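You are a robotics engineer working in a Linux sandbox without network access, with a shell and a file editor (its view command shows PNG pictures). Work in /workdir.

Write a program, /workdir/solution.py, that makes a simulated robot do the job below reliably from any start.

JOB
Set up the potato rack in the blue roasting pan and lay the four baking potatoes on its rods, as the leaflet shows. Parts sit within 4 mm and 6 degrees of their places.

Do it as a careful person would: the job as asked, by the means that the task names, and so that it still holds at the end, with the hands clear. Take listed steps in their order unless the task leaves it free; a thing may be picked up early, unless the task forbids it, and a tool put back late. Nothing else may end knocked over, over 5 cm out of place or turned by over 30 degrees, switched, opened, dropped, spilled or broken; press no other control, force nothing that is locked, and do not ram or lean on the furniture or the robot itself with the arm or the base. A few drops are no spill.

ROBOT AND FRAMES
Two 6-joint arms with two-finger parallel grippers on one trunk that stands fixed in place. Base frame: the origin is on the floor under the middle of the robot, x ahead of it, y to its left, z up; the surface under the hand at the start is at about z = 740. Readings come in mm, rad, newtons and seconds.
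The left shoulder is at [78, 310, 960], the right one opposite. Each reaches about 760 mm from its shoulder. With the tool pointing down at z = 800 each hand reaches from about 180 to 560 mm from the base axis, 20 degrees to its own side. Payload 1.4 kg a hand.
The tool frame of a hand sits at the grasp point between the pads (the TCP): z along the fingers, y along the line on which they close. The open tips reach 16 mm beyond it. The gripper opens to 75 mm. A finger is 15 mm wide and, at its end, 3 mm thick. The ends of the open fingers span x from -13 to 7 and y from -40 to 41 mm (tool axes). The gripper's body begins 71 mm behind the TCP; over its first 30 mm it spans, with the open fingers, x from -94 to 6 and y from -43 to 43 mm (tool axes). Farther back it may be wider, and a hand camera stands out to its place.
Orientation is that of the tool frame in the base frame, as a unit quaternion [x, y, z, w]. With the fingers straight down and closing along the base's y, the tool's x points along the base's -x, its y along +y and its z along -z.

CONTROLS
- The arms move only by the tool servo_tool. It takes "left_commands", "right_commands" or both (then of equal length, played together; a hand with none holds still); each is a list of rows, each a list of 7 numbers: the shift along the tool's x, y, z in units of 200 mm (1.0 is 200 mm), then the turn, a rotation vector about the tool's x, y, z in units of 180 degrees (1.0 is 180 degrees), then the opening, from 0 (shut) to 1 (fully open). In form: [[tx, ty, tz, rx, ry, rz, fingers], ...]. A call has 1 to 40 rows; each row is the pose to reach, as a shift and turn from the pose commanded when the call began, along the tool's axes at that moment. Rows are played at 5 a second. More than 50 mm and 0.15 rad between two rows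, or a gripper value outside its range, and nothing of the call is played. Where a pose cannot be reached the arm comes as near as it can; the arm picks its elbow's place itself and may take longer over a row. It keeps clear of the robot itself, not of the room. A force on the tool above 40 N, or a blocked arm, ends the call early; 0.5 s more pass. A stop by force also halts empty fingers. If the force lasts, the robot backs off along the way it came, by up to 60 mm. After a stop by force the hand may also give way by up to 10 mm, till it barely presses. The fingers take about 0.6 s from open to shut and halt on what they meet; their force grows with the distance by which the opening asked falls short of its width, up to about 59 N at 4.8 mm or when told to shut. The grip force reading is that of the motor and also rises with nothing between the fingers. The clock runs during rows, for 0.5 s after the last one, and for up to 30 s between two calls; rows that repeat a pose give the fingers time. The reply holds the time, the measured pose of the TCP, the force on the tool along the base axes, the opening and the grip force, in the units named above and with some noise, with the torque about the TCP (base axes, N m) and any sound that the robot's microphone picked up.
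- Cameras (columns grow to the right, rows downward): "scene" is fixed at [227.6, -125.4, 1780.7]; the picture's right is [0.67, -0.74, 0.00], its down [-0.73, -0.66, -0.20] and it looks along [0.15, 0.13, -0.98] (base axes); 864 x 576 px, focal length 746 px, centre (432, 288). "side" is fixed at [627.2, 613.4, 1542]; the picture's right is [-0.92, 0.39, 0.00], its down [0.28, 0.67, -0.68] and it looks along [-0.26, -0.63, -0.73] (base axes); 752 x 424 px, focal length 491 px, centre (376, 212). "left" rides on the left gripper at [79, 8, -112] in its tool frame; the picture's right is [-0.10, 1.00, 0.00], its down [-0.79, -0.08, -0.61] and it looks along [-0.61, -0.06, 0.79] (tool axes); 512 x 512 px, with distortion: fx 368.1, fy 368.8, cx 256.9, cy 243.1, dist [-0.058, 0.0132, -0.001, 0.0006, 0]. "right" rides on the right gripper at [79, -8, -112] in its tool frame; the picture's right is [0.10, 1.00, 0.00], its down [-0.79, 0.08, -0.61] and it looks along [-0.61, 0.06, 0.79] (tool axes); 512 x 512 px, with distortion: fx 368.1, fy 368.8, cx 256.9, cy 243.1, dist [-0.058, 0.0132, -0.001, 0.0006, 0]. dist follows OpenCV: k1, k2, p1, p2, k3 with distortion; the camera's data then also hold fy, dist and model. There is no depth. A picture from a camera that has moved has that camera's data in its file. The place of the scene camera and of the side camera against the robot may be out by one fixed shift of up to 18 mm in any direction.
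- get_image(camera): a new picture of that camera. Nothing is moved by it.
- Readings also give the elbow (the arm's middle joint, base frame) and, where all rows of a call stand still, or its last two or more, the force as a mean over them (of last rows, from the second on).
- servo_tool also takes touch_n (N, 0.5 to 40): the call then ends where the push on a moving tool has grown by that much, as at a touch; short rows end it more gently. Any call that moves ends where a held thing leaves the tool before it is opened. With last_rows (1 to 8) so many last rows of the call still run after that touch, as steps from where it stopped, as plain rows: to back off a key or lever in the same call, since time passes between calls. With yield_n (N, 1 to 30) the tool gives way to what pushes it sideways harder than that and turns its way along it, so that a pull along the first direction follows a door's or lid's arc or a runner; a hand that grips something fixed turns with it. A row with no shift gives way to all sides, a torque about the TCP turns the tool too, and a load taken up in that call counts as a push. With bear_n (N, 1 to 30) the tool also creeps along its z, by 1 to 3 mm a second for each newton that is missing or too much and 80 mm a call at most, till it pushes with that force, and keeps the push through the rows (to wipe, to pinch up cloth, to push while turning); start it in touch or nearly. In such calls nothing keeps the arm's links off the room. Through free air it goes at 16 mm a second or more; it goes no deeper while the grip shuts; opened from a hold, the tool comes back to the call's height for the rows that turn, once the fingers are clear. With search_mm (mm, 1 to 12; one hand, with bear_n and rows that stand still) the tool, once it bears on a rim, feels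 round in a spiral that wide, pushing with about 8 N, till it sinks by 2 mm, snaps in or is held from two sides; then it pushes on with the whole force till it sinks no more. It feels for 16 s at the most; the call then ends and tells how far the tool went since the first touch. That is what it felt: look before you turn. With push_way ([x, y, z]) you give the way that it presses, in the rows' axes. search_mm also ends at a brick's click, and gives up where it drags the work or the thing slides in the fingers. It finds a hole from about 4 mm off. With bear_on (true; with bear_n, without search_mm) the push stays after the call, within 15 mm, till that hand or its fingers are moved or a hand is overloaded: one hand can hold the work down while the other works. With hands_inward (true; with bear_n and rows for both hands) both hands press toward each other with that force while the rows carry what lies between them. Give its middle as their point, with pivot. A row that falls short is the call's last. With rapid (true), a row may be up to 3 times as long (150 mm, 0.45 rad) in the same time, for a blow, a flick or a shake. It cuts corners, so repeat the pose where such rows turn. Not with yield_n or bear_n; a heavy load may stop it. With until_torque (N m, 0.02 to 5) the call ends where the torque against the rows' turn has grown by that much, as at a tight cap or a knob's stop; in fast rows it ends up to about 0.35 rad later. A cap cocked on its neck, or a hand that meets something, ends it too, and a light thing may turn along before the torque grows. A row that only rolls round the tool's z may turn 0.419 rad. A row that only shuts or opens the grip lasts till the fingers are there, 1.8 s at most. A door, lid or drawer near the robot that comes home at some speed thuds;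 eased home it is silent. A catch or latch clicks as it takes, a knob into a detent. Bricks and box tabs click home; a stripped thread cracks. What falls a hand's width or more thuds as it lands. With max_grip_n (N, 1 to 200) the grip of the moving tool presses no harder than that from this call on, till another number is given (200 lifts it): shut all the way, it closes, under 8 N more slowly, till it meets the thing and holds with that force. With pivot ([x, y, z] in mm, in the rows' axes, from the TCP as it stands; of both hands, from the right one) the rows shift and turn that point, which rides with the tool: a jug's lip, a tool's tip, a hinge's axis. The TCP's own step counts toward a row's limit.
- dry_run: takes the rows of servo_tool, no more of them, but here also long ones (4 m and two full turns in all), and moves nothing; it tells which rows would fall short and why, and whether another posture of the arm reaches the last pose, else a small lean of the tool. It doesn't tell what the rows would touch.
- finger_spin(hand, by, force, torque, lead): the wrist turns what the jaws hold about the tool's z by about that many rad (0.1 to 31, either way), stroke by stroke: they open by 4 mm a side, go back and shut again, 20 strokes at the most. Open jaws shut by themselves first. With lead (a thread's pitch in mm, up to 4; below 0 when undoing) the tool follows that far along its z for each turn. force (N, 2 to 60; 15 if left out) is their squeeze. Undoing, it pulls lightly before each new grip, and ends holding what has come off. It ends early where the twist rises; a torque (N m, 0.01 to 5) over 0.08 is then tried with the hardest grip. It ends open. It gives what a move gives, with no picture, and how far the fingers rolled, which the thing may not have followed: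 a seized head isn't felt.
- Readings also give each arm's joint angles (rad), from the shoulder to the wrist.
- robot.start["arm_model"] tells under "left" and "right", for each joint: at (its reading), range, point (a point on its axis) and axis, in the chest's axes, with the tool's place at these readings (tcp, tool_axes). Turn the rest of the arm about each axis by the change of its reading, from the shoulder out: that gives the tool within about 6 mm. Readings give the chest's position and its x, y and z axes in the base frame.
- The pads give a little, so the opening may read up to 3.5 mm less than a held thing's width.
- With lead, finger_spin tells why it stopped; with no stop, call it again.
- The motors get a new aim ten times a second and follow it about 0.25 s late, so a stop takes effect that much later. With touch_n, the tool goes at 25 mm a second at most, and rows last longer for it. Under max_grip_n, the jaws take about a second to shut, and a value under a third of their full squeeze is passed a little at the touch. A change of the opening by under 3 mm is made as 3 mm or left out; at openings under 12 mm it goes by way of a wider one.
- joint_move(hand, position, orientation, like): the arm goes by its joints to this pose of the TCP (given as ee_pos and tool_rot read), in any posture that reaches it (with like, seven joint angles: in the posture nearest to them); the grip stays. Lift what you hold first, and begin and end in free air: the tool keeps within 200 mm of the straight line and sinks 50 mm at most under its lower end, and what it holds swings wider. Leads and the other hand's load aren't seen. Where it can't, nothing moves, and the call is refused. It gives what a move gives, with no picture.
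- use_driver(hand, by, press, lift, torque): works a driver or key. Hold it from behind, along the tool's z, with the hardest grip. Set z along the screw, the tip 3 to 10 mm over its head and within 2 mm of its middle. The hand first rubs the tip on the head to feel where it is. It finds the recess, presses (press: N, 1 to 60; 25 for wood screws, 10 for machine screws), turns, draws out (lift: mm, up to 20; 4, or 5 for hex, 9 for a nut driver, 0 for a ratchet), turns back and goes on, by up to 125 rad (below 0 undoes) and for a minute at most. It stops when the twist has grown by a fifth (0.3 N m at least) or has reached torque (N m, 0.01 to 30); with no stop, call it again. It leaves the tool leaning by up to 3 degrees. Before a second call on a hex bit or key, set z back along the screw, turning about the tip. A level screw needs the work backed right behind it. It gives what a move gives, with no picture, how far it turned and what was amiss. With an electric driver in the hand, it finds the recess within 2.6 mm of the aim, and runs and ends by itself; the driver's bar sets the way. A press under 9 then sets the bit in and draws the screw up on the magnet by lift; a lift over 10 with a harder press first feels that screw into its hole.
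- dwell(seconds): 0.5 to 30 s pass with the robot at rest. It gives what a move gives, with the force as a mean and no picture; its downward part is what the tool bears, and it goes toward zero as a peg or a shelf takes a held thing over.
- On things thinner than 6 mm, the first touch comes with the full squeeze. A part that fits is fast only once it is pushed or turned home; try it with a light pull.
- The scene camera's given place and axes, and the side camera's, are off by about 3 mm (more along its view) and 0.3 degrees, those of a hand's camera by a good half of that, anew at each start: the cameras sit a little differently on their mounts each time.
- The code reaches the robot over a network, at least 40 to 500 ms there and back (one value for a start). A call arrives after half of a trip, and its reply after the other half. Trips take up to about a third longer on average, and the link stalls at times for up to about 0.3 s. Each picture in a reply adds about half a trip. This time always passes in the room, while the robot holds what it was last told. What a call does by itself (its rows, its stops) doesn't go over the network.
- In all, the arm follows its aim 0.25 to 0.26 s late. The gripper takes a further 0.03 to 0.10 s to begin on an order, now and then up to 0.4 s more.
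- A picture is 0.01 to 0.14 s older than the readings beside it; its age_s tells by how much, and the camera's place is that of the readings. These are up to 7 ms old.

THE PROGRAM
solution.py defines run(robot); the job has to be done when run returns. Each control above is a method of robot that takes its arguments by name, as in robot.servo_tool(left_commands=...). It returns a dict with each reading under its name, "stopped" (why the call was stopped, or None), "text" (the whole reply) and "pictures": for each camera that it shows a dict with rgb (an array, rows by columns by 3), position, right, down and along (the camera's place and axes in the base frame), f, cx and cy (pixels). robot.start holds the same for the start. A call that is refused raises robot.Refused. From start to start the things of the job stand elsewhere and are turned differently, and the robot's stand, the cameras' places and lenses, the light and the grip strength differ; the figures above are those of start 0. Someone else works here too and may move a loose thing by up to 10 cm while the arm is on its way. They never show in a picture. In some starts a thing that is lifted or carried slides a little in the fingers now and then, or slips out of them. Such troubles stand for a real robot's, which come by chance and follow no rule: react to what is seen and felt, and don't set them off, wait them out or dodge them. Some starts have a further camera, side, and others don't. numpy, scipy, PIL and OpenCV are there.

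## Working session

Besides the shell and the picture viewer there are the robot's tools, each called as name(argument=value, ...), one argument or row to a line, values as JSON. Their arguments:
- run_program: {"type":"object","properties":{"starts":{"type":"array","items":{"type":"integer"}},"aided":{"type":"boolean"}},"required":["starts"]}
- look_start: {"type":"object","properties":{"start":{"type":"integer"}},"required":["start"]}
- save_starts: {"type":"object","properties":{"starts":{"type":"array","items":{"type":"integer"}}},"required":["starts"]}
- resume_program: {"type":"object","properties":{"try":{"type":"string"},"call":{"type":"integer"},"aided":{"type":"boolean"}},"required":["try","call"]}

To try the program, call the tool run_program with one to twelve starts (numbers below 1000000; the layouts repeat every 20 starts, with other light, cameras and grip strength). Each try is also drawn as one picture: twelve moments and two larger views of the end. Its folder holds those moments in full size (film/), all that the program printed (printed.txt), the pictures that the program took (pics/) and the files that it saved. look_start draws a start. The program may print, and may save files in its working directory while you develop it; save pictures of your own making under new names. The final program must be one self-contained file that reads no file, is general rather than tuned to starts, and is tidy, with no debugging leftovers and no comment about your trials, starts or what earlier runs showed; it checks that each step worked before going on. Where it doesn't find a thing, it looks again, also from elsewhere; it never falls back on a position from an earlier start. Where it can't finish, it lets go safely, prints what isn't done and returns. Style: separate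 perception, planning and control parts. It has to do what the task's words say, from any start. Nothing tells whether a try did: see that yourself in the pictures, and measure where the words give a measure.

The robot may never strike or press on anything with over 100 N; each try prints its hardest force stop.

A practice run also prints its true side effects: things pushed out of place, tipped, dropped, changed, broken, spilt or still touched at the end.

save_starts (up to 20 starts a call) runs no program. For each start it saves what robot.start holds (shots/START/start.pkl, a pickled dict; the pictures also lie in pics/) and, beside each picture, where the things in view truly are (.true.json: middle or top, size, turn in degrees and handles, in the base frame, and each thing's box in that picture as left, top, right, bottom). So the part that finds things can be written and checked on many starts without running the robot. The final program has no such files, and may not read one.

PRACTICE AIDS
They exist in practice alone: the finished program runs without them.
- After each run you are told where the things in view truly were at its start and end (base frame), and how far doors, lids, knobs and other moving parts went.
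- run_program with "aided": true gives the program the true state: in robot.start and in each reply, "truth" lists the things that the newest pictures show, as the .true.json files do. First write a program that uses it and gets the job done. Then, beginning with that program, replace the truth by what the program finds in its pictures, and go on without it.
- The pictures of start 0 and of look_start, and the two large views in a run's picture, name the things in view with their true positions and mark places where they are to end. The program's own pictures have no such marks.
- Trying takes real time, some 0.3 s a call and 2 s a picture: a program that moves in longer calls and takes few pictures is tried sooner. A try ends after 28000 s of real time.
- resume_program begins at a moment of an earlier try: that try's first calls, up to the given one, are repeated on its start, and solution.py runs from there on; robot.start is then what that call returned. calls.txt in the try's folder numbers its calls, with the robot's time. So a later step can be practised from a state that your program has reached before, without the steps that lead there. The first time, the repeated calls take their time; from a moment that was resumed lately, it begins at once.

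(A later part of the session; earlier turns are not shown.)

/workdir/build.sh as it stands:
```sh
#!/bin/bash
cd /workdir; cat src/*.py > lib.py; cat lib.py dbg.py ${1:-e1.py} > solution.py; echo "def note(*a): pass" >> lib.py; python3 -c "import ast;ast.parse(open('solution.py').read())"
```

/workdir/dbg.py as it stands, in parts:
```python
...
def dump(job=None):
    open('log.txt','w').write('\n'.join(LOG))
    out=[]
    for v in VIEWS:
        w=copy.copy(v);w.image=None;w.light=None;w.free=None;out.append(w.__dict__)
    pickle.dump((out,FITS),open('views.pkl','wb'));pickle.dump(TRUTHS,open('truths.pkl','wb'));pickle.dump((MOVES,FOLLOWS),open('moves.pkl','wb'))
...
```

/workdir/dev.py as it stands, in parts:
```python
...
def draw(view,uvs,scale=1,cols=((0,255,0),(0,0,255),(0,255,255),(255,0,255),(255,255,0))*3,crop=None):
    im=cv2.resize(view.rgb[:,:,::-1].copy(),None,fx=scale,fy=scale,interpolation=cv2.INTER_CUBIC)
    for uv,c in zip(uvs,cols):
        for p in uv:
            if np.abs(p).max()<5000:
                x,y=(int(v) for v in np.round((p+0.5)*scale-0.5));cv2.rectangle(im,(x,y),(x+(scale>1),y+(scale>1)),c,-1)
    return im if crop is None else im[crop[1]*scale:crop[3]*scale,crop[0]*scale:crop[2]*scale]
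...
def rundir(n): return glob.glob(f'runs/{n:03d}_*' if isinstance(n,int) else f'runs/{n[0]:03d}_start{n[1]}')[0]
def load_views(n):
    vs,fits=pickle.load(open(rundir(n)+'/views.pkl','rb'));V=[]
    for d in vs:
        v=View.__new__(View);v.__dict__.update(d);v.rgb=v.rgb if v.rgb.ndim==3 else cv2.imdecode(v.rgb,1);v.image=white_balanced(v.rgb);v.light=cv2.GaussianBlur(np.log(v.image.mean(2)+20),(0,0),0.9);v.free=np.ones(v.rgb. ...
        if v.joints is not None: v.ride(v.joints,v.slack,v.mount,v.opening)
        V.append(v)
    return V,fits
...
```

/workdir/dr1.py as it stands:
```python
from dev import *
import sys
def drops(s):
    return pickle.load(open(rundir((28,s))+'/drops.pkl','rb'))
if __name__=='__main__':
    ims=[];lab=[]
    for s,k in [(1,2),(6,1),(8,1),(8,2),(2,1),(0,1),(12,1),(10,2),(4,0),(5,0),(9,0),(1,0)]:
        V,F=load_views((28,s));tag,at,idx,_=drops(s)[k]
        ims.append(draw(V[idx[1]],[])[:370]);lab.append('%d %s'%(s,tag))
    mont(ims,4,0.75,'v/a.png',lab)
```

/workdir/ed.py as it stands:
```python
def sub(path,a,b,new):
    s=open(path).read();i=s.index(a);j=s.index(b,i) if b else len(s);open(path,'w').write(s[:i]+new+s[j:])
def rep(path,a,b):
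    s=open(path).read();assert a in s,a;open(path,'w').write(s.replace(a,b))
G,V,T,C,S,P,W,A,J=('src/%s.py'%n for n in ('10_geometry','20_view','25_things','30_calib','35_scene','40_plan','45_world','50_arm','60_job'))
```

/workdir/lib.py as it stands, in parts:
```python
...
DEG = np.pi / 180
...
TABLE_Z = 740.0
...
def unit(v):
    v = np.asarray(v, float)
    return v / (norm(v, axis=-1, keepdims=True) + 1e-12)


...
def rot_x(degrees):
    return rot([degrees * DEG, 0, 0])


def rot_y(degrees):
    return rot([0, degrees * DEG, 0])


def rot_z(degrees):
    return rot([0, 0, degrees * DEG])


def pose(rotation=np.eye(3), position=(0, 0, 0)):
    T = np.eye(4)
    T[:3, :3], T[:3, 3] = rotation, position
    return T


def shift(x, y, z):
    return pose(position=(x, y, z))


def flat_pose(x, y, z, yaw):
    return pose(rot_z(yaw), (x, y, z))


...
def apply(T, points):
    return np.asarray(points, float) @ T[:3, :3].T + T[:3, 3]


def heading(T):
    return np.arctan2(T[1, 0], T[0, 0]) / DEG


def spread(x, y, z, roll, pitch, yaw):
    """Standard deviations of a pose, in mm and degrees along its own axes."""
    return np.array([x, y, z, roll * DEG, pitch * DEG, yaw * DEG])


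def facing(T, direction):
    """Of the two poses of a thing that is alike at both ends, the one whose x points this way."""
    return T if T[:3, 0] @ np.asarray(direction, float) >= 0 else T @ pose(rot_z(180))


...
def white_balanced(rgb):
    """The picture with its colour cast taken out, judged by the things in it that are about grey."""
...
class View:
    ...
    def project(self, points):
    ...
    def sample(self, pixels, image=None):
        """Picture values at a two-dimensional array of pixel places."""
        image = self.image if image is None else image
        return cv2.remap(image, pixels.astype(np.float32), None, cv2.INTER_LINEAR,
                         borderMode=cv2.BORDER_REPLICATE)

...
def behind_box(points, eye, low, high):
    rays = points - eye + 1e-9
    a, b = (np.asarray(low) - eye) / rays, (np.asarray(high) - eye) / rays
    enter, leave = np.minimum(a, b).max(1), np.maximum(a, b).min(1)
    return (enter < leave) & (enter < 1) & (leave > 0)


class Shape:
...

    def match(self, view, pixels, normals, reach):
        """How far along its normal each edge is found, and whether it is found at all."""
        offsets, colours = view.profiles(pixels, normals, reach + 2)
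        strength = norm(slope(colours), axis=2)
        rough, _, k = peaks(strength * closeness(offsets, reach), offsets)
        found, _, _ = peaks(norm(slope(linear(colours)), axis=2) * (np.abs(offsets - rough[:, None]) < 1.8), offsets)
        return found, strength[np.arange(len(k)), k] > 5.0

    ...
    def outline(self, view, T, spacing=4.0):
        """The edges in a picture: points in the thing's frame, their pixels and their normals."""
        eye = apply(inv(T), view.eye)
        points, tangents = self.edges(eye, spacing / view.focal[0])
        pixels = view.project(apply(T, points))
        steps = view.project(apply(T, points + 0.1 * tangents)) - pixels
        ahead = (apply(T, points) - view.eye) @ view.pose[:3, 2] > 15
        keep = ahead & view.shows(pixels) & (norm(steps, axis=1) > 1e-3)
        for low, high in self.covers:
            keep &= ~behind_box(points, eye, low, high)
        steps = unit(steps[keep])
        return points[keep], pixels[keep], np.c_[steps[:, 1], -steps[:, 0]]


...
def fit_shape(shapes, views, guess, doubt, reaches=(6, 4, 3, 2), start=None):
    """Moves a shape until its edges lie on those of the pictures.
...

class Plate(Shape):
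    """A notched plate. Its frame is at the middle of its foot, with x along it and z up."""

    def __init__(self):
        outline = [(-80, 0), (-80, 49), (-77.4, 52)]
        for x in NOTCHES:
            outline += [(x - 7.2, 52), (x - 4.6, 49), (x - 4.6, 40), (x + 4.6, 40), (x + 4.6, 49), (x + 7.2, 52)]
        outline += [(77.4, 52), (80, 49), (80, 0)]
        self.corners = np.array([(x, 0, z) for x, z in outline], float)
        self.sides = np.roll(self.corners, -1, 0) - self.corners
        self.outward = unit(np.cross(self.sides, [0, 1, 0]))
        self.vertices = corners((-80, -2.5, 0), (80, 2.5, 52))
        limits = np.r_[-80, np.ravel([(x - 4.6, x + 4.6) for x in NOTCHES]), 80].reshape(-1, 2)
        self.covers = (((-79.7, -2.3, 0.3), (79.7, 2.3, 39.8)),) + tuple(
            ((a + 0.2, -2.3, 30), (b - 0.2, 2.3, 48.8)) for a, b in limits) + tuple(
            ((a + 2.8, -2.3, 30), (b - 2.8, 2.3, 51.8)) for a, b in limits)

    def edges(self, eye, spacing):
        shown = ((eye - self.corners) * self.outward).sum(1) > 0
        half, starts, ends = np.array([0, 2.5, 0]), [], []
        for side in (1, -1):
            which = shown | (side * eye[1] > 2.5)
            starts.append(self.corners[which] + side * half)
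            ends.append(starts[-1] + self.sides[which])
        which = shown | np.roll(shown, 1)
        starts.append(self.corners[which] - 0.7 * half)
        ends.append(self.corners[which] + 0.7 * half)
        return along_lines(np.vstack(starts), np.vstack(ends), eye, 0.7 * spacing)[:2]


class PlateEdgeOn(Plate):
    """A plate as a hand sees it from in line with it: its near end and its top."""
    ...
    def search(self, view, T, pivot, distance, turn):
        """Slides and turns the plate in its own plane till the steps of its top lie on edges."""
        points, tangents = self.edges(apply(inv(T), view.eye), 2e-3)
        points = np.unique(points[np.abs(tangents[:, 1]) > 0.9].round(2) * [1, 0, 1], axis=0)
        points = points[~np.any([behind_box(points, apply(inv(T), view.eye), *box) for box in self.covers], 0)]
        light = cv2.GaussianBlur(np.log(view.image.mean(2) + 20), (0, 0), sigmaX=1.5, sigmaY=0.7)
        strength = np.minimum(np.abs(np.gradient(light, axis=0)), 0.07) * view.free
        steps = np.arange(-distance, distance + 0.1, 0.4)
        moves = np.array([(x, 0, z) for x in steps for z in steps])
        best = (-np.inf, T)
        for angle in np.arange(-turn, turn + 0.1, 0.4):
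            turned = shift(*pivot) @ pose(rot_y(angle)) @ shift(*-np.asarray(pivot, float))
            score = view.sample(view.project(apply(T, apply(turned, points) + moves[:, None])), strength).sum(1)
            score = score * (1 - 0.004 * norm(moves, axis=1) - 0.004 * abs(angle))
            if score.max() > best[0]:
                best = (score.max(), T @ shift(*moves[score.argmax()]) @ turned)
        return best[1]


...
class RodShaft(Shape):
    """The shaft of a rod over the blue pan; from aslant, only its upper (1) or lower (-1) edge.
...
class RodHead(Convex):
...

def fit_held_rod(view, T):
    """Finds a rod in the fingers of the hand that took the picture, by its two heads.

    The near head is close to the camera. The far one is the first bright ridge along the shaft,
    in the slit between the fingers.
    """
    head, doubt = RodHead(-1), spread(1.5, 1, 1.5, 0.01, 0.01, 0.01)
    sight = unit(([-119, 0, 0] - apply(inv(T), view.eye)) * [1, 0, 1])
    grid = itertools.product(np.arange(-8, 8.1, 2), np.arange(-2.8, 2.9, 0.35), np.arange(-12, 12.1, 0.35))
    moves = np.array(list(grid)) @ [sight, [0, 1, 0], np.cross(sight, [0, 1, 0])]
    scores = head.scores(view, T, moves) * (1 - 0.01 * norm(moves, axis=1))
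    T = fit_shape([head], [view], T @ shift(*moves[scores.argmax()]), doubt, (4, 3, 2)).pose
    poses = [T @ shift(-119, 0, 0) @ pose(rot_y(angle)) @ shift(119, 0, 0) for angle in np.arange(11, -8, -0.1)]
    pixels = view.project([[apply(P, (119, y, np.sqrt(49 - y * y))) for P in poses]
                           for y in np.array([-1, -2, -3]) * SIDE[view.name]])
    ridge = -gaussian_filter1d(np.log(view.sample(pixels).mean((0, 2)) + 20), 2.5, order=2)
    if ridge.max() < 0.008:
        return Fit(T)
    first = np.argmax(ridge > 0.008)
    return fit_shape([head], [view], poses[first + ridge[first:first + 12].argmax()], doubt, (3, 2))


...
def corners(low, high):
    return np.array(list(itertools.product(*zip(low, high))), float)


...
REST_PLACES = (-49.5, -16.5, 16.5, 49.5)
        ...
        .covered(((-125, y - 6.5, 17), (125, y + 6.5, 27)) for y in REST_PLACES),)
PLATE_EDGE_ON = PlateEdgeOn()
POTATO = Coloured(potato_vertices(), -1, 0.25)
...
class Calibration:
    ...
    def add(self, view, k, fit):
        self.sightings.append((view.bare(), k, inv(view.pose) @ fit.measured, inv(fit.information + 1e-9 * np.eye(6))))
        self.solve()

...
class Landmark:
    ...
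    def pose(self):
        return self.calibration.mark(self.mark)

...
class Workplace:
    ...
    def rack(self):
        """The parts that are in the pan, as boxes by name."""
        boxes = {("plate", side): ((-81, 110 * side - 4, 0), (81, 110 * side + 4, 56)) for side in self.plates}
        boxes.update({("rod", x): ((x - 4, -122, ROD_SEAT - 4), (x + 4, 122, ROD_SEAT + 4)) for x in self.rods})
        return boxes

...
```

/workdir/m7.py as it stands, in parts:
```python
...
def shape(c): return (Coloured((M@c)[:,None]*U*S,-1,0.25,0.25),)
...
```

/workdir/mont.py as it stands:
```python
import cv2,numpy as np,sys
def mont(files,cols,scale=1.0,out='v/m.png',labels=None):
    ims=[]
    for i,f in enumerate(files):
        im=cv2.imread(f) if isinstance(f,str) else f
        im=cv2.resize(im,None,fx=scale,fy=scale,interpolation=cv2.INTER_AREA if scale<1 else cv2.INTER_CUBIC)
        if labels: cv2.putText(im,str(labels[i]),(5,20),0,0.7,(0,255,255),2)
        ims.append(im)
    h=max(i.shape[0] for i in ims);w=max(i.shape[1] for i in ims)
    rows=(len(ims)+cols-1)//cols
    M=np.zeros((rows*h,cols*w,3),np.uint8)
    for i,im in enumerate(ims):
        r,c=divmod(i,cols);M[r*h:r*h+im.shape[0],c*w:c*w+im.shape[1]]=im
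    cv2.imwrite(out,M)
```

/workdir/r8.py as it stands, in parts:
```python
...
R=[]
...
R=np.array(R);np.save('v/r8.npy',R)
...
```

View /workdir/v/a.png

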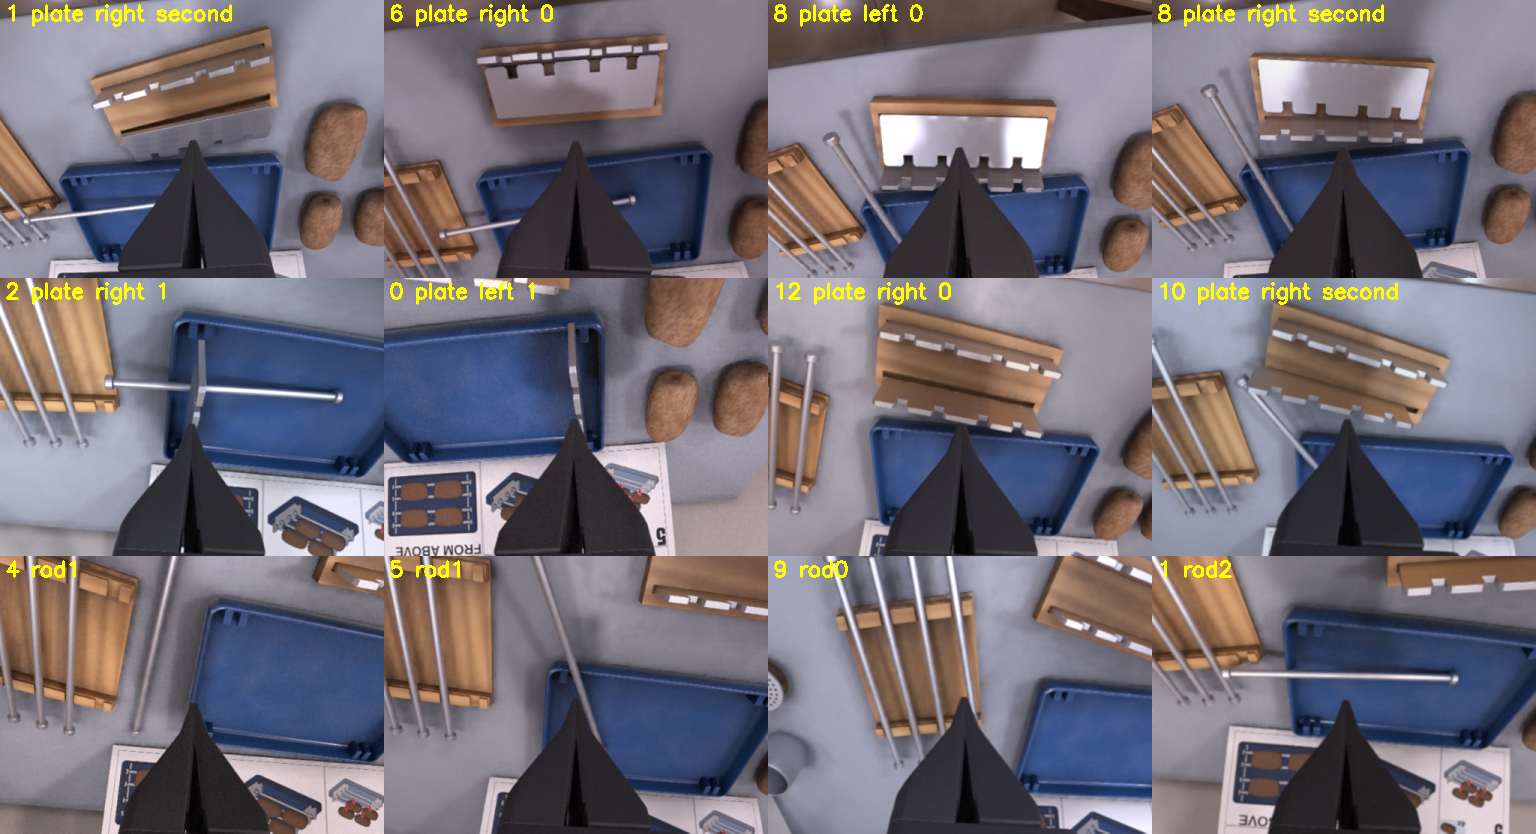

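```bash
cd /workdir && cat ed.py && cat > src/36_stray.py <<'E'


class EdgeMap(TopView):
    """A picture laid flat on a level, for finding a bare metal part by the directions of its edges."""

    CELL = 1.5

    def __init__(self, view, middle, reach):
        super().__init__(view, middle[:2] - reach, middle[:2] + reach, middle[2])
        light = view.sample(view.project(self.places), cv2.GaussianBlur(np.log(view.image + 20), (0, 0), 0.7))
        steps = np.gradient(light, axis=0) + 1j * np.gradient(light, axis=1)
        ways = (steps ** 2).sum(2) / ((np.abs(steps) ** 2).sum(2) + 0.03 ** 2) * self.known
        self.ways = [cv2.GaussianBlur(part.astype(np.float32), (0, 0), 0.8) for part in (ways.real, ways.imag)]

    def agreement(self, shape, T):
        """For each cell, how well the edges agree (up to 1) when the shape is slid there from the middle."""
        eye = self.view.eye
        points, tangents = shape.visible(apply(inv(T), eye), 3 / norm(T[:3, 3] - eye))
        rays = apply(T, [points, points + 0.1 * tangents]) - eye
        flat = (eye + rays * (self.z - eye[2]) / rays[..., 2:] - T[:3, 3]) @ [1, 1j, 0] / self.CELL
        ways = -np.exp(2j * np.angle(flat[1] - flat[0]))
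        weights = 1 / np.sqrt(((ways[:, None] * ways.conj()).real > 0.7).sum(1))
        cells = np.round([flat[0].real, flat[0].imag]).astype(int)
        half = np.abs(cells).max(1)
        kernel = np.zeros(2 * half + 1, complex)
        np.add.at(kernel, tuple(cells + half[:, None]), ways * weights / weights.sum())
        return sum(cv2.filter2D(image, -1, part.astype(np.float32), borderType=cv2.BORDER_CONSTANT)
                   for image, part in zip(self.ways, (kernel.real, kernel.imag)))


def loose_poses(shape, view, near, reach, known):
    """The likeliest poses of a part that lies anyhow near a place, apart from the known ones of its kind."""
    found = []
    for height in (10, 28, 46):
        edges = EdgeMap(view, np.array([near[0], near[1], TABLE_Z + height]), reach)
        for attitude in shape.attitudes():
            T = pose(attitude, edges.places.mean((0, 1))) @ shift(*-shape.middle)
            score = edges.agreement(shape, T)
            for _ in range(2):
                row, column = np.unravel_index(score.argmax(), score.shape)
                found.append((score[row, column], pose(attitude, edges.places[row, column]) @ shift(*-shape.middle)))
                score[max(row - 8, 0):row + 9, max(column - 8, 0):column + 9] = -1
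    poses = []
    for _, T in sorted(found, key=lambda pair: -pair[0]):
        if all(shape.apart(T, other) > 9 for other in poses + known) and len(poses) < 24:
            poses.append(T)
    return poses
E
python3 - <<'E'
from ed import *
rep(V,'''        eye = apply(inv(T), view.eye)
        points, tangents = self.edges(eye, spacing / view.focal[0])
''','''        points, tangents = self.visible(apply(inv(T), view.eye), spacing / view.focal[0])
''')
rep(V,'''        for low, high in self.covers:
            keep &= ~behind_box(points, eye, low, high)
        steps = unit(steps[keep])''','''        steps = unit(steps[keep])''')
rep(V,'''    def match(self, view, pixels, normals, reach):
        """How far along''','''    def visible(self, eye, spacing):
        points, tangents = self.edges(eye, spacing)
        keep = np.ones(len(points), bool)
        for low, high in self.covers:
            keep &= ~behind_box(points, eye, low, high)
        return points[keep], tangents[keep]

    def match(self, view, pixels, normals, reach):
        """How far along''')
rep(T,'''        points, tangents = self.edges(apply(inv(T), view.eye), 2e-3)
        points = np.unique(points[np.abs(tangents[:, 1]) > 0.9].round(2) * [1, 0, 1], axis=0)
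''','''        points, tangents = self.edges(apply(inv(T), view.eye), 2e-3)
        points = np.unique(points[np.abs(tangents[:, 1]) > 0.9].round(2) * [1, 0, 1], axis=0)
''')
rep(T,'''class Plate(Shape):
    """A notched plate. Its frame is at the middle of its foot, with x along it and z up."""

''','''class Part(Shape):
    """A part of the rack. It is alike at both ends, and `marks` are points that fix its pose."""

    marks = None

    @property
    def middle(self):
        return self.marks.mean(0)

    def attitudes(self):
        """The ways in which it may be turned where it has been dropped."""
        raise NotImplementedError

    def apart(self, A, B):
        """By how much two poses differ."""
        return norm(apply(A, self.marks) - apply(facing(B, A[:3, 0]), self.marks), axis=1).max()


class Plate(Part):
    """A notched plate. Its frame is at the middle of its foot, with x along it and z up."""

    marks = np.array([(-80.0, 0, 0), (80, 0, 0), (-80, 0, 52), (80, 0, 52)])

    def attitudes(self):
        return [rot_z(yaw) @ rot_x(roll) for yaw in range(0, 180, 3) for roll in (0, 35, -35, 65, -65, 90, -90, 115, -115)]

''')
rep(T,'''def fit_held_rod(view, T):''','''class Rod(Part):
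    """A whole rod, before any background."""

    marks = np.array([(-119.0, 0, 0), (119, 0, 0)])

    def __init__(self):
        self.pieces, self.vertices = (RodShaft(0), RodHead(-1), RodHead(1)), corners((-122, -7, -7), (122, 7, 7))

    def attitudes(self):
        return [rot_z(yaw) @ rot_y(pitch) for yaw in np.arange(0, 180, 1.5) for pitch in (0, 11, -11)]

    def edges(self, eye, spacing):
        return map(np.vstack, zip(*(piece.visible(eye, spacing) for piece in self.pieces)))


def fit_held_rod(view, T):''')
rep(T,'''PLATE_EDGE_ON = PlateEdgeOn()''','''PLATE, PLATE_EDGE_ON, ROD = Plate(), PlateEdgeOn(), Rod()''')
E
./build.sh e4.py; cat > dr2.py <<'E'
from dev import *
from dr1 import drops
import sys,time
def things(v,name):
    t=v.truth;t=t['things'] if isinstance(t,dict) else t
    return [x for x in t if name in x['name']]
def cases(kind):
    for s in [0,1,2,3,4,5,6,7,8,9,10,12]:
        V,F=load_views((28,s))
        for k,(tag,at,idx,L) in enumerate(drops(s)):
            if kind not in tag: continue
            vs=[V[i] for i in idx]
            tr=things(vs[0],'notched' if kind=='plate' else 'rack rod')
            if kind=='plate':
                known=[] if 'second' in tag else [L['holder']@shift(24 if 'left' in tag else -24,0,6)@pose(rot_z(90))]
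            else: known=[L['rest']@shift(0,y,22) for y in REST_PLACES[:3]]
            yield s,k,tag,at,vs,tr,known,L
if __name__=='__main__':
    kind=sys.argv[1];shape=PLATE if kind=='plate' else ROD;out={}
    for s,k,tag,at,vs,tr,known,L in cases(kind):
        t0=time.time();res=[]
        for v in vs:
            P=loose_poses(shape,v,at,190,known);out[s,k,v.index]=P
            d=[min(norm(apply(T,shape.middle)-x['centre']) for x in tr if all(norm(apply(K,shape.middle)-x['centre'])>9 for K in known)) for T in P] if any(all(norm(apply(K,shape.middle)-x['centre'])>9 for K in known) for x in tr) else [999]
            res.append([i for i,e in enumerate(d) if e<16][:2])
        print(s,k,tag,res,round(time.time()-t0),flush=True)
        pickle.dump(out,open('cand_%s.pkl'%kind,'wb'))
E
(OMP_NUM_THREADS=1 timeout 570 python3 dr2.py plate > o1.txt 2>&1 &); OMP_NUM_THREADS=1 timeout 570 python3 dr2.py rod; cat o1.txt
```

```text
def sub(path,a,b,new):
    s=open(path).read();i=s.index(a);j=s.index(b,i) if b else len(s);open(path,'w').write(s[:i]+new+s[j:])
def rep(path,a,b):
    s=open(path).read();assert a in s,a;open(path,'w').write(s.replace(a,b))
G,V,T,C,S,P,W,A,J=('src/%s.py'%n for n in ('10_geometry','20_view','25_things','30_calib','35_scene','40_plan','45_world','50_arm','60_job'))
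0 0 rod0 [[0, 12], [], [3, 14]] 37
1 0 rod2 [[0, 1], [0, 6], []] 37
2 0 rod2 [[0, 12], [2], []] 37
3 0 rod0 [[0, 1], [0, 6], [9, 13]] 37
4 0 rod1 [[2, 12], [], []] 37
5 0 rod1 [[0], [], [9, 11]] 37
6 0 rod2 [[], [0, 1], []] 36
7 0 rod2 [[1, 5], [1, 4], []] 35
8 0 rod1 [[3, 4], [], [2, 4]] 33
9 0 rod0 [[], [], [1]] 34
10 0 rod1 [[0, 10], [], []] 35
12 0 rod0 [[1, 2], [2, 3], [3, 4]] 36
0 1 plate left 1 [[4, 9], [], []] 52
0 2 plate right second [[0, 1], [3], []] 53
1 1 plate left 0 [[1, 2], [0, 1], []] 52
1 2 plate right second [[5, 6], [12, 13], [2, 6]] 51
2 1 plate right 1 [[], [], []] 51
2 2 plate left second [[1], [0], [0, 11]] 49
3 1 plate left 0 [[], [], []] 48
3 2 plate right second [[0, 6], [14], []] 50
```

```bash
cd /workdir && pgrep -af dr2.py; cat o1.txt | tail -3; cat > dr3.py <<'E'
from dev import *
from dr2 import cases
import sys
ims=[];lab=[]
for kind,shape,sel in (('rod',ROD,[(6,0),(9,0),(8,0)]),('plate',PLATE,[(0,1),(1,2),(2,1)])):
    C=pickle.load(open('cand_%s.pkl'%kind,'rb'))
    for s,k,tag,at,vs,tr,known,L in cases(kind):
        if (s,k) not in sel: continue
        v=vs[0];u=v.project(at).astype(int);crop=(max(u[0]-125,0),max(u[1]-125,0),max(u[0]-125,0)+250,max(u[1]-125,0)+250)
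        ims.append(draw(v,[shape.outline(v,T,5)[1] for T in C[s,k,v.index][:3]],2,crop=crop));lab.append('%d %s'%(s,tag))
mont(ims,3,0.9,'v/a.png',lab)
E
python3 dr3.py
```

```text
4 1 plate left 0 [[2, 4], [0], [22]] 48
4 2 plate right second [[0, 1], [10, 12], []] 51
5 1 plate left 0 [[], [4, 14], []] 47
```

View /workdir/v/a.png

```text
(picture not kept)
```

```bash
cd /workdir && ls runs/028_start1/pics | head -5; cat > src/36_stray.py <<'E'


class NewEdges(TopView):
    """The edges in a fixed camera's picture that weren't in an earlier one, for finding a dropped part."""

    CELL = 1.5

    def __init__(self, view, earlier, near, reach):
        super().__init__(view, near[:2] - reach, near[:2] + reach, TABLE_Z + 25)
        now, before = self.directions(view), self.directions(earlier)
        ways = now * np.clip(1 - 1.5 * (before * now.conj()).real / (np.abs(now) + 1e-6), 0, 1) * self.known
        self.ways = [cv2.GaussianBlur(part.astype(np.float32), (0, 0), 0.7) for part in (ways.real, ways.imag)]

    def directions(self, view):
        """Each cell's edge as a complex number: twice its angle, and a length of up to 1."""
        light = view.sample(self.view.project(self.places), cv2.GaussianBlur(np.log(view.image + 20), (0, 0), 0.6))
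        steps = np.gradient(light, axis=0) + 1j * np.gradient(light, axis=1)
        return (steps ** 2).sum(2) / ((np.abs(steps) ** 2).sum(2) + 0.03 ** 2)

    def agreement(self, part, T):
        """For each cell, how well the edges agree (up to 1) when the part is slid there from the middle."""
        eye = self.view.eye
        points, tangents = part.visible(apply(inv(T), eye), 3 / norm(T[:3, 3] - eye))
        rays = apply(T, [points, points + 0.1 * tangents]) - eye
        flat = (eye + rays * (self.z - eye[2]) / rays[..., 2:] - apply(T, part.middle)) @ [1, 1j, 0] / self.CELL
        ways = -np.exp(2j * np.angle(flat[1] - flat[0]))
        weights = ((ways[:, None] * ways.conj()).real > 0.7).sum(1) ** -0.5
        cells = np.round([flat[0].real, flat[0].imag]).astype(int)
        half = np.abs(cells).max(1)
        kernel = np.zeros(2 * half + 1, complex)
        np.add.at(kernel, tuple(cells + half[:, None]), ways * weights / weights.sum())
        return sum(cv2.filter2D(image, -1, weight.astype(np.float32), borderType=cv2.BORDER_CONSTANT)
                   for image, weight in zip(self.ways, (kernel.real, kernel.imag)))

    def likeliest(self, part, count):
        """The part's likeliest poses, the best first. Their heights aren't known."""
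        found, poses, centred = [], [], shift(*-part.middle)
        for attitude in part.attitudes():
            score = self.agreement(part, pose(attitude, self.places.mean((0, 1))) @ centred)
            cell = np.unravel_index(score.argmax(), score.shape)
            found.append((score[cell], pose(attitude, self.places[cell]) @ centred))
        for score, T in sorted(found, key=lambda pair: -pair[0]):
            if len(poses) < count and all(part.apart(T, other) > 10 for other in poses):
                poses.append(T);self.sc=getattr(self,'sc',[])+[round(float(score),2)] #dev
        return poses
E
./build.sh e4.py; python3 - <<'E'
from ed import *
sub('dr2.py',"if __name__",None,'''def first_scene(s,like):
    f=sorted(glob.glob(rundir((28,s))+'/pics/*_scene.png'));f=[x for x in f if '000_' not in x][0]
    v=copy.copy(like);v.rgb=cv2.imread(f)[:,:,::-1].copy();v.image=white_balanced(v.rgb);return v
if __name__=='__main__':
    kind=sys.argv[1];shape=PLATE if kind=='plate' else ROD;out={}
    for s,k,tag,at,vs,tr,known,L in cases(kind):
        t0=time.time();v=vs[0]
        E=NewEdges(v,first_scene(s,v),at,190);P=E.likeliest(shape,8);out[s,k]=P
        x=min(tr,key=lambda x:norm(x['centre'][:2]-at[:2]))
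        d=[norm((apply(T,shape.middle)-x['centre'])[:2]) for T in P]
        print(s,k,tag,x['tilt'],[i for i,e in enumerate(d) if e<8],E.sc[:4],round(time.time()-t0),flush=True)
        pickle.dump(out,open('cand_%s.pkl'%kind,'wb'))
''')
E
(OMP_NUM_THREADS=1 timeout 570 python3 dr2.py rod > o1.txt 2>&1 &); OMP_NUM_THREADS=1 timeout 570 python3 dr2.py plate; cat o1.txt
```

```text
000_left.json
000_left.png
000_right.json
000_right.png
000_scene.json
0 1 plate left 1 9 [] [0.23, 0.21, 0.19, 0.18] 5
0 2 plate right second 0 [] [0.22, 0.2, 0.18, 0.17] 5
1 1 plate left 0 0 [] [0.3, 0.29, 0.29, 0.28] 5
1 2 plate right second 116 [7] [0.3, 0.3, 0.28, 0.28] 5
2 1 plate right 1 18 [] [0.3, 0.3, 0.28, 0.26] 5
2 2 plate left second 5 [] [0.31, 0.3, 0.3, 0.28] 5
3 1 plate left 0 0 [] [0.24, 0.2, 0.2, 0.19] 5
3 2 plate right second 8 [5] [0.24, 0.19, 0.19, 0.19] 5
4 1 plate left 0 8 [] [0.12, 0.12, 0.12, 0.1] 5
4 2 plate right second 5 [] [0.15, 0.12, 0.11, 0.11] 5
5 1 plate left 0 8 [] [0.34, 0.25, 0.24, 0.24] 5
5 2 plate right second 0 [] [0.34, 0.3, 0.24, 0.24] 5
6 1 plate right 0 78 [0, 1, 2] [0.41, 0.4, 0.36, 0.27] 5
7 1 plate left 0 0 [] [0.3, 0.29, 0.29, 0.28] 5
7 2 plate right second 8 [] [0.32, 0.31, 0.29, 0.29] 5
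8 1 plate left 0 77 [5] [0.4, 0.37, 0.36, 0.34] 5
8 2 plate right second 0 [] [0.53, 0.48, 0.38, 0.37] 5
9 1 plate right 0 5 [0] [0.17, 0.15, 0.15, 0.13] 5
9 2 plate left second 0 [] [0.19, 0.16, 0.14, 0.13] 5
10 1 plate left 0 0 [] [0.28, 0.26, 0.26, 0.26] 4
10 2 plate right second 5 [] [0.28, 0.26, 0.26, 0.26] 5
12 1 plate right 0 0 [1, 2, 4, 5, 7] [0.19, 0.18, 0.16, 0.15] 5
12 2 plate left second 0 [] [0.18, 0.17, 0.16, 0.15] 5
0 0 rod0 27 [4, 7] [0.11, 0.11, 0.1, 0.1] 4
1 0 rod2 11 [0, 1, 2, 3, 4, 5, 6] [0.59, 0.58, 0.45, 0.45] 4
2 0 rod2 11 [] [0.54, 0.47, 0.46, 0.43] 4
3 0 rod0 9 [0, 2, 3, 6] [0.18, 0.14, 0.14, 0.14] 3
4 0 rod1 153 [2, 3, 4, 5] [0.53, 0.43, 0.42, 0.39] 4
5 0 rod1 25 [4] [0.5, 0.5, 0.48, 0.42] 4
6 0 rod2 11 [0, 1, 2, 3, 5, 7] [0.43, 0.37, 0.37, 0.34] 4
7 0 rod2 11 [6, 7] [0.55, 0.49, 0.43, 0.41] 4
8 0 rod1 12 [7] [0.54, 0.49, 0.45, 0.42] 4
9 0 rod0 38 [] [0.19, 0.17, 0.16, 0.15] 3
10 0 rod1 8 [2, 3] [0.48, 0.48, 0.46, 0.42] 3
12 0 rod0 9 [2] [0.17, 0.15, 0.14, 0.14] 3
```

```bash
cd /workdir && python3 - <<'E'
from ed import *
rep('dr2.py',"E=NewEdges(v,first_scene(s,v),at,190)","E=NewEdges(v,first_scene(s,v) if kind=='rod' else R[s],at,190)")
rep('dr2.py',"def cases(kind):","R={}\ndef cases(kind):")
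rep('dr2.py',"            if kind not in tag: continue\n","            if k==0: R.clear();R[s]=V[idx[0]]\n            if kind not in tag: continue\n")
E
timeout 500 python3 dr2.py plate; cat > dr3.py <<'E'
from dev import *
from dr2 import cases
import sys
ims=[];lab=[]
for kind,shape,sel in (('rod',ROD,[(2,0),(7,0),(8,0)]),('plate',PLATE,[(0,1),(1,2),(2,1)])):
    C=pickle.load(open('cand_%s.pkl'%kind,'rb'))
    for s,k,tag,at,vs,tr,known,L in cases(kind):
        if (s,k) not in sel: continue
        v=vs[0];u=v.project(at).astype(int);crop=(max(u[0]-115,0),max(u[1]-115,0),max(u[0]-115,0)+230,max(u[1]-115,0)+230)
        ims.append(draw(v,[shape.outline(v,T,5)[1] for T in C[s,k][:2]]+[v.project([x['centre'] for x in tr])],2,crop=crop));lab.append('%d %s'%(s,tag))
mont(ims,3,0.9,'v/a.png',lab)
E
python3 dr3.py
```

```text
0 1 plate left 1 9 [] [0.23, 0.21, 0.2, 0.18] 5
0 2 plate right second 0 [] [0.22, 0.2, 0.19, 0.18] 5
1 1 plate left 0 0 [] [0.06, 0.06, 0.06, 0.06] 5
1 2 plate right second 116 [0, 1, 2, 3, 4, 5, 6] [0.28, 0.22, 0.19, 0.18] 5
2 1 plate right 1 18 [] [0.16, 0.15, 0.15, 0.14] 5
2 2 plate left second 5 [0] [0.12, 0.11, 0.11, 0.11] 5
3 1 plate left 0 0 [] [0.24, 0.2, 0.2, 0.19] 5
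3 2 plate right second 8 [5] [0.24, 0.19, 0.19, 0.18] 5
4 1 plate left 0 8 [] [0.12, 0.12, 0.12, 0.1] 4
4 2 plate right second 5 [] [0.15, 0.12, 0.11, 0.11] 5
5 1 plate left 0 8 [] [0.09, 0.08, 0.07, 0.07] 5
5 2 plate right second 0 [] [0.09, 0.09, 0.08, 0.08] 5
6 1 plate right 0 78 [0, 1, 2, 4, 5, 6, 7] [0.41, 0.4, 0.36, 0.26] 5
7 1 plate left 0 0 [] [0.08, 0.07, 0.07, 0.07] 5
7 2 plate right second 8 [1, 7] [0.22, 0.2, 0.17, 0.17] 5
8 1 plate left 0 77 [3, 5] [0.39, 0.37, 0.34, 0.28] 5
8 2 plate right second 0 [] [0.54, 0.49, 0.38, 0.31] 5
9 1 plate right 0 5 [0, 7] [0.17, 0.14, 0.12, 0.1] 5
9 2 plate left second 0 [] [0.19, 0.15, 0.13, 0.12] 5
10 1 plate left 0 0 [1, 4] [0.07, 0.06, 0.06, 0.06] 5
10 2 plate right second 5 [5] [0.17, 0.12, 0.12, 0.12] 5
12 1 plate right 0 0 [1, 2, 3, 4, 7] [0.19, 0.18, 0.17, 0.15] 5
12 2 plate left second 0 [] [0.18, 0.17, 0.16, 0.16] 5
```

View /workdir/v/a.png

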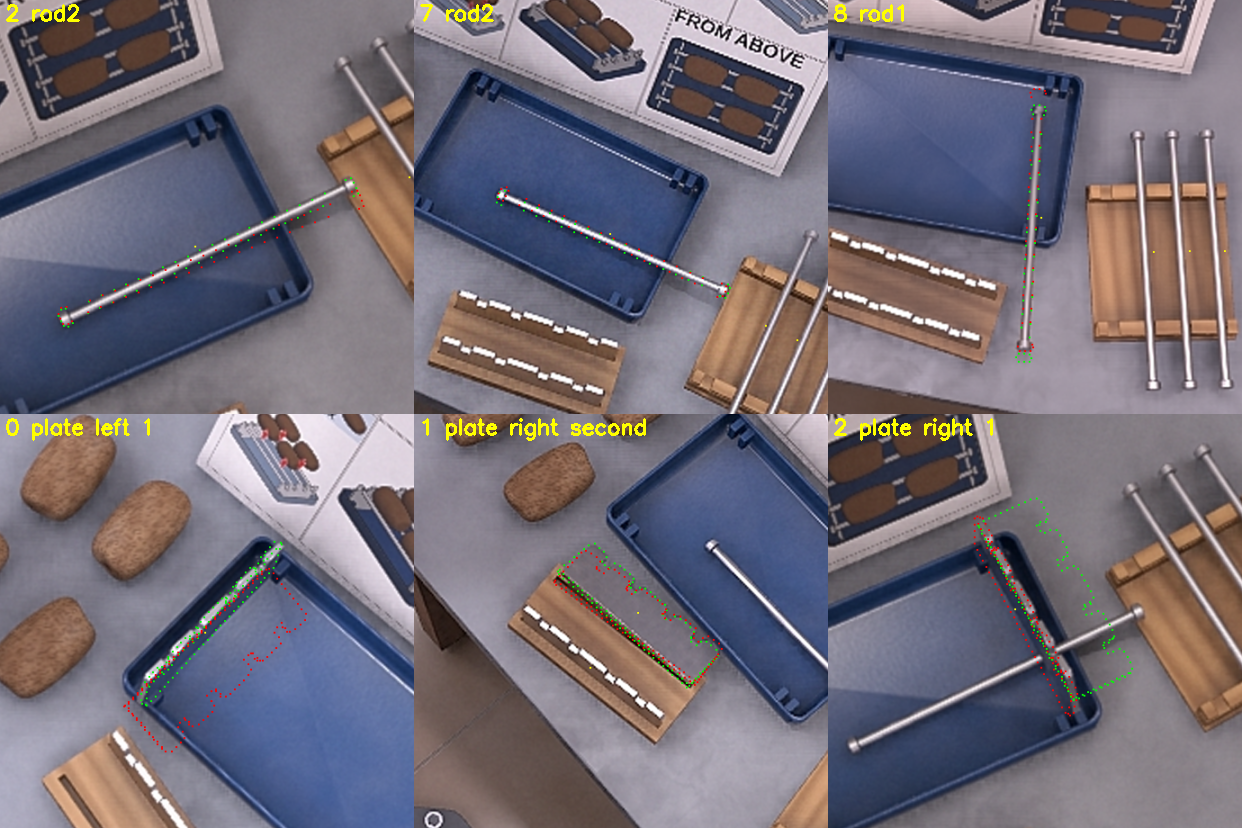

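```bash
cd /workdir && cat >> src/36_stray.py <<'E'


def fit_dropped(part, views, guesses, eye, known):
    """The pose of a dropped part from views of two sides, or None. Its guessed poses may be anywhere
    on the line of sight from the eye; the known poses are those of other parts of its kind."""
    starts = []
    for T in guesses:
        sight = apply(T, part.middle) - eye
        for height in range(4, 62, 8):
            starts.append(shift(*sight * (TABLE_Z + height - apply(T, part.middle)[2]) / sight[2]) @ T)
    fits = [fit_shape([part], views, T, spread(8, 5, 6, 15, 8, 4), (12, 8, 5, 3, 2)) for T in starts]
    fits = [fit for fit in fits if all(part.apart(fit.pose, T) > 10 for T in known)]
    return sorted(fits, key=lambda fit: -fit.share * fit.count ** 0.3)
E
./build.sh e4.py; cat > dr4.py <<'E'
from dev import *
from dr2 import cases,things
import sys,time
kind=sys.argv[1];shape=PLATE if kind=='plate' else ROD;C=pickle.load(open('cand_%s.pkl'%kind,'rb'));out={}
sel=eval(sys.argv[2]) if len(sys.argv)>2 else None
def truths(vs,tr,L):
    p=things(vs[0],'pan')[0];X=L['pan']@inv(flat_pose(*p['centre'][:2],740,p['yaw']+90))
    return [(apply(X,x['centre']),x['yaw']+heading(X),x['tilt']) for x in tr]
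for s,k,tag,at,vs,tr,known,L in cases(kind):
    if sel and (s,k) not in sel: continue
    t0=time.time();G=C[s,k][:6]
    if kind=='plate':
        G=G+[pose(rot_z(heading(L['pan']) if tag.endswith('1') else heading(L['holder'])+90),(at[0],at[1],750))]
    F=fit_dropped(shape,vs[1:],G,vs[0].eye,known);f=F[0];out[s,k]=[x.pose for x in F[:3]]
    c=apply(f.pose,shape.middle);x=min(truths(vs,tr,L),key=lambda x:norm(x[0]-c))
    nxt=[g for g in F if shape.apart(g.pose,f.pose)>8][:1]
    tilt=np.arccos(f.pose[2,2])/DEG if kind=='plate' else np.arcsin(abs(f.pose[2,0]))/DEG
    print(s,k,tag,'|',f.count,round(f.share,2),'next',[(g.count,round(g.share,2)) for g in nxt],'err',(c-x[0]).round(1),round((heading(f.pose)-x[1]+90)%180-90),'tilt',round(tilt),x[2],round(time.time()-t0),flush=True)
    pickle.dump(out,open('fit_%s.pkl'%kind,'wb'))
E
(OMP_NUM_THREADS=1 timeout 570 python3 dr4.py rod > o1.txt 2>&1 &); OMP_NUM_THREADS=1 timeout 570 python3 dr4.py plate; cat o1.txt
```

```text
0 1 plate left 1 | 369 0.86 next [(198, 0.48)] err [ 0.9 -1.8 -2.1] 0 tilt 9 9 2
0 2 plate right second | 350 0.78 next [(141, 0.94)] err [ 0.7  0.3 -1.2] 1 tilt 4 0 1
1 1 plate left 0 | 375 0.82 next [(239, 0.52)] err [ 1.1  0.3 -1.6] 0 tilt 3 0 2
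1 2 plate right second | 370 0.86 next [(253, 0.53)] err [-1.3  1.  -1.1] 0 tilt 116 116 2
2 1 plate right 1 | 194 0.5 next [(142, 0.41)] err [ 2.  -3.8  1.1] -6 tilt 13 18 2
2 2 plate left second | 364 0.83 next [(272, 0.58)] err [-0.7  2.3 -5.3] 0 tilt 6 5 2
3 1 plate left 0 | 286 0.64 next [(231, 0.53)] err [-58.2  -4.   35.8] -1 tilt 9 0 2
3 2 plate right second | 346 0.72 next [(337, 0.7)] err [ 0.6  2.  -0.3] 0 tilt 5 8 2
4 1 plate left 0 | 382 0.67 next [(287, 0.55)] err [-6.2  2.6 -1.9] 0 tilt 1 8 2
4 2 plate right second | 421 0.72 next [(285, 0.61)] err [ -6.9   0.2 -10.8] 0 tilt 1 8 2
5 1 plate left 0 | 288 0.61 next [(281, 0.57)] err [-0.1 -0.9 -0.9] -1 tilt 10 8 2
5 2 plate right second | 365 0.79 next [(319, 0.52)] err [ 0.5  0.9 -4. ] 1 tilt 4 0 2
6 1 plate right 0 | 393 0.62 next [(340, 0.58)] err [-1.3 -0.5  0.3] 1 tilt 72 78 2
7 1 plate left 0 | 326 0.67 next [(227, 0.5)] err [-2.9  0.9 -0.9] -1 tilt 7 0 2
7 2 plate right second | 358 0.79 next [(315, 0.57)] err [1.6 0.8 2.6] 0 tilt 1 8 2
8 1 plate left 0 | 419 0.8 next [(299, 0.69)] err [ 3.7 -0.1 -1.5] 0 tilt 74 77 2
8 2 plate right second | 551 0.87 next [(412, 0.73)] err [ 1.4  0.3 -1.5] 0 tilt 91 90 2
9 1 plate right 0 | 419 0.86 next [(272, 0.58)] err [-0.6 -1.2 -1.3] 0 tilt 4 5 2
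9 2 plate left second | 261 0.63 next [(264, 0.58)] err [-0.7 -1.7  2.1] -1 tilt 5 5 2
10 1 plate left 0 | 331 0.75 next [(312, 0.66)] err [ 2.   0.5 -5.1] 1 tilt 4 0 2
10 2 plate right second | 389 0.79 next [(382, 0.64)] err [ 2.  -0.4 -4.4] 0 tilt 5 5 2
12 1 plate right 0 | 418 0.92 next [(354, 0.79)] err [-0.5  1.4 -2.6] -1 tilt 1 0 2
12 2 plate left second | 323 0.93 next [(353, 0.77)] err [-0.2  2.5 -1.7] 0 tilt 1 0 2
0 0 rod0 | 86 0.56 next [(67, 0.41)] err [ -1.2   2.3 -13.7] 1 tilt 2 27 1
1 0 rod2 | 94 0.49 next [(81, 0.46)] err [-1.3 -1.1 -4.3] -1 tilt 8 11 1
2 0 rod2 | 95 0.53 next [(80, 0.45)] err [  7.8   0.  -15.3] -2 tilt 9 11 1
3 0 rod0 | 106 0.68 next [(94, 0.57)] err [ -0.7   1.9 -16.5] 0 tilt 2 9 1
4 0 rod1 | 119 0.53 next [(107, 0.53)] err [-24.7   7.3  75.4] -1 tilt 14 153 1
5 0 rod1 | 100 0.6 next [(86, 0.53)] err [-5.7 -3.3 -1.7] 0 tilt 9 25 1
6 0 rod2 | 94 0.54 next [(91, 0.52)] err [  6.2  -4.4 -11.5] 0 tilt 7 11 1
7 0 rod2 | 86 0.51 next [(79, 0.45)] err [  6.8   0.8 -12.7] 0 tilt 8 11 1
8 0 rod1 | 90 0.56 next [(75, 0.47)] err [ 0.2 -2.6 -7.1] 1 tilt 11 12 1
9 0 rod0 | 103 0.65 next [(87, 0.56)] err [ -3.4  -0.8 -10. ] 0 tilt 2 38 1
10 0 rod1 | 114 0.6 next [(92, 0.5)] err [ 1.5  0.7 -2.9] 0 tilt 8 8 1
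12 0 rod0 | 106 0.68 next [(90, 0.56)] err [ -2.4   9.2 -24.3] 6 tilt 10 9 1
```

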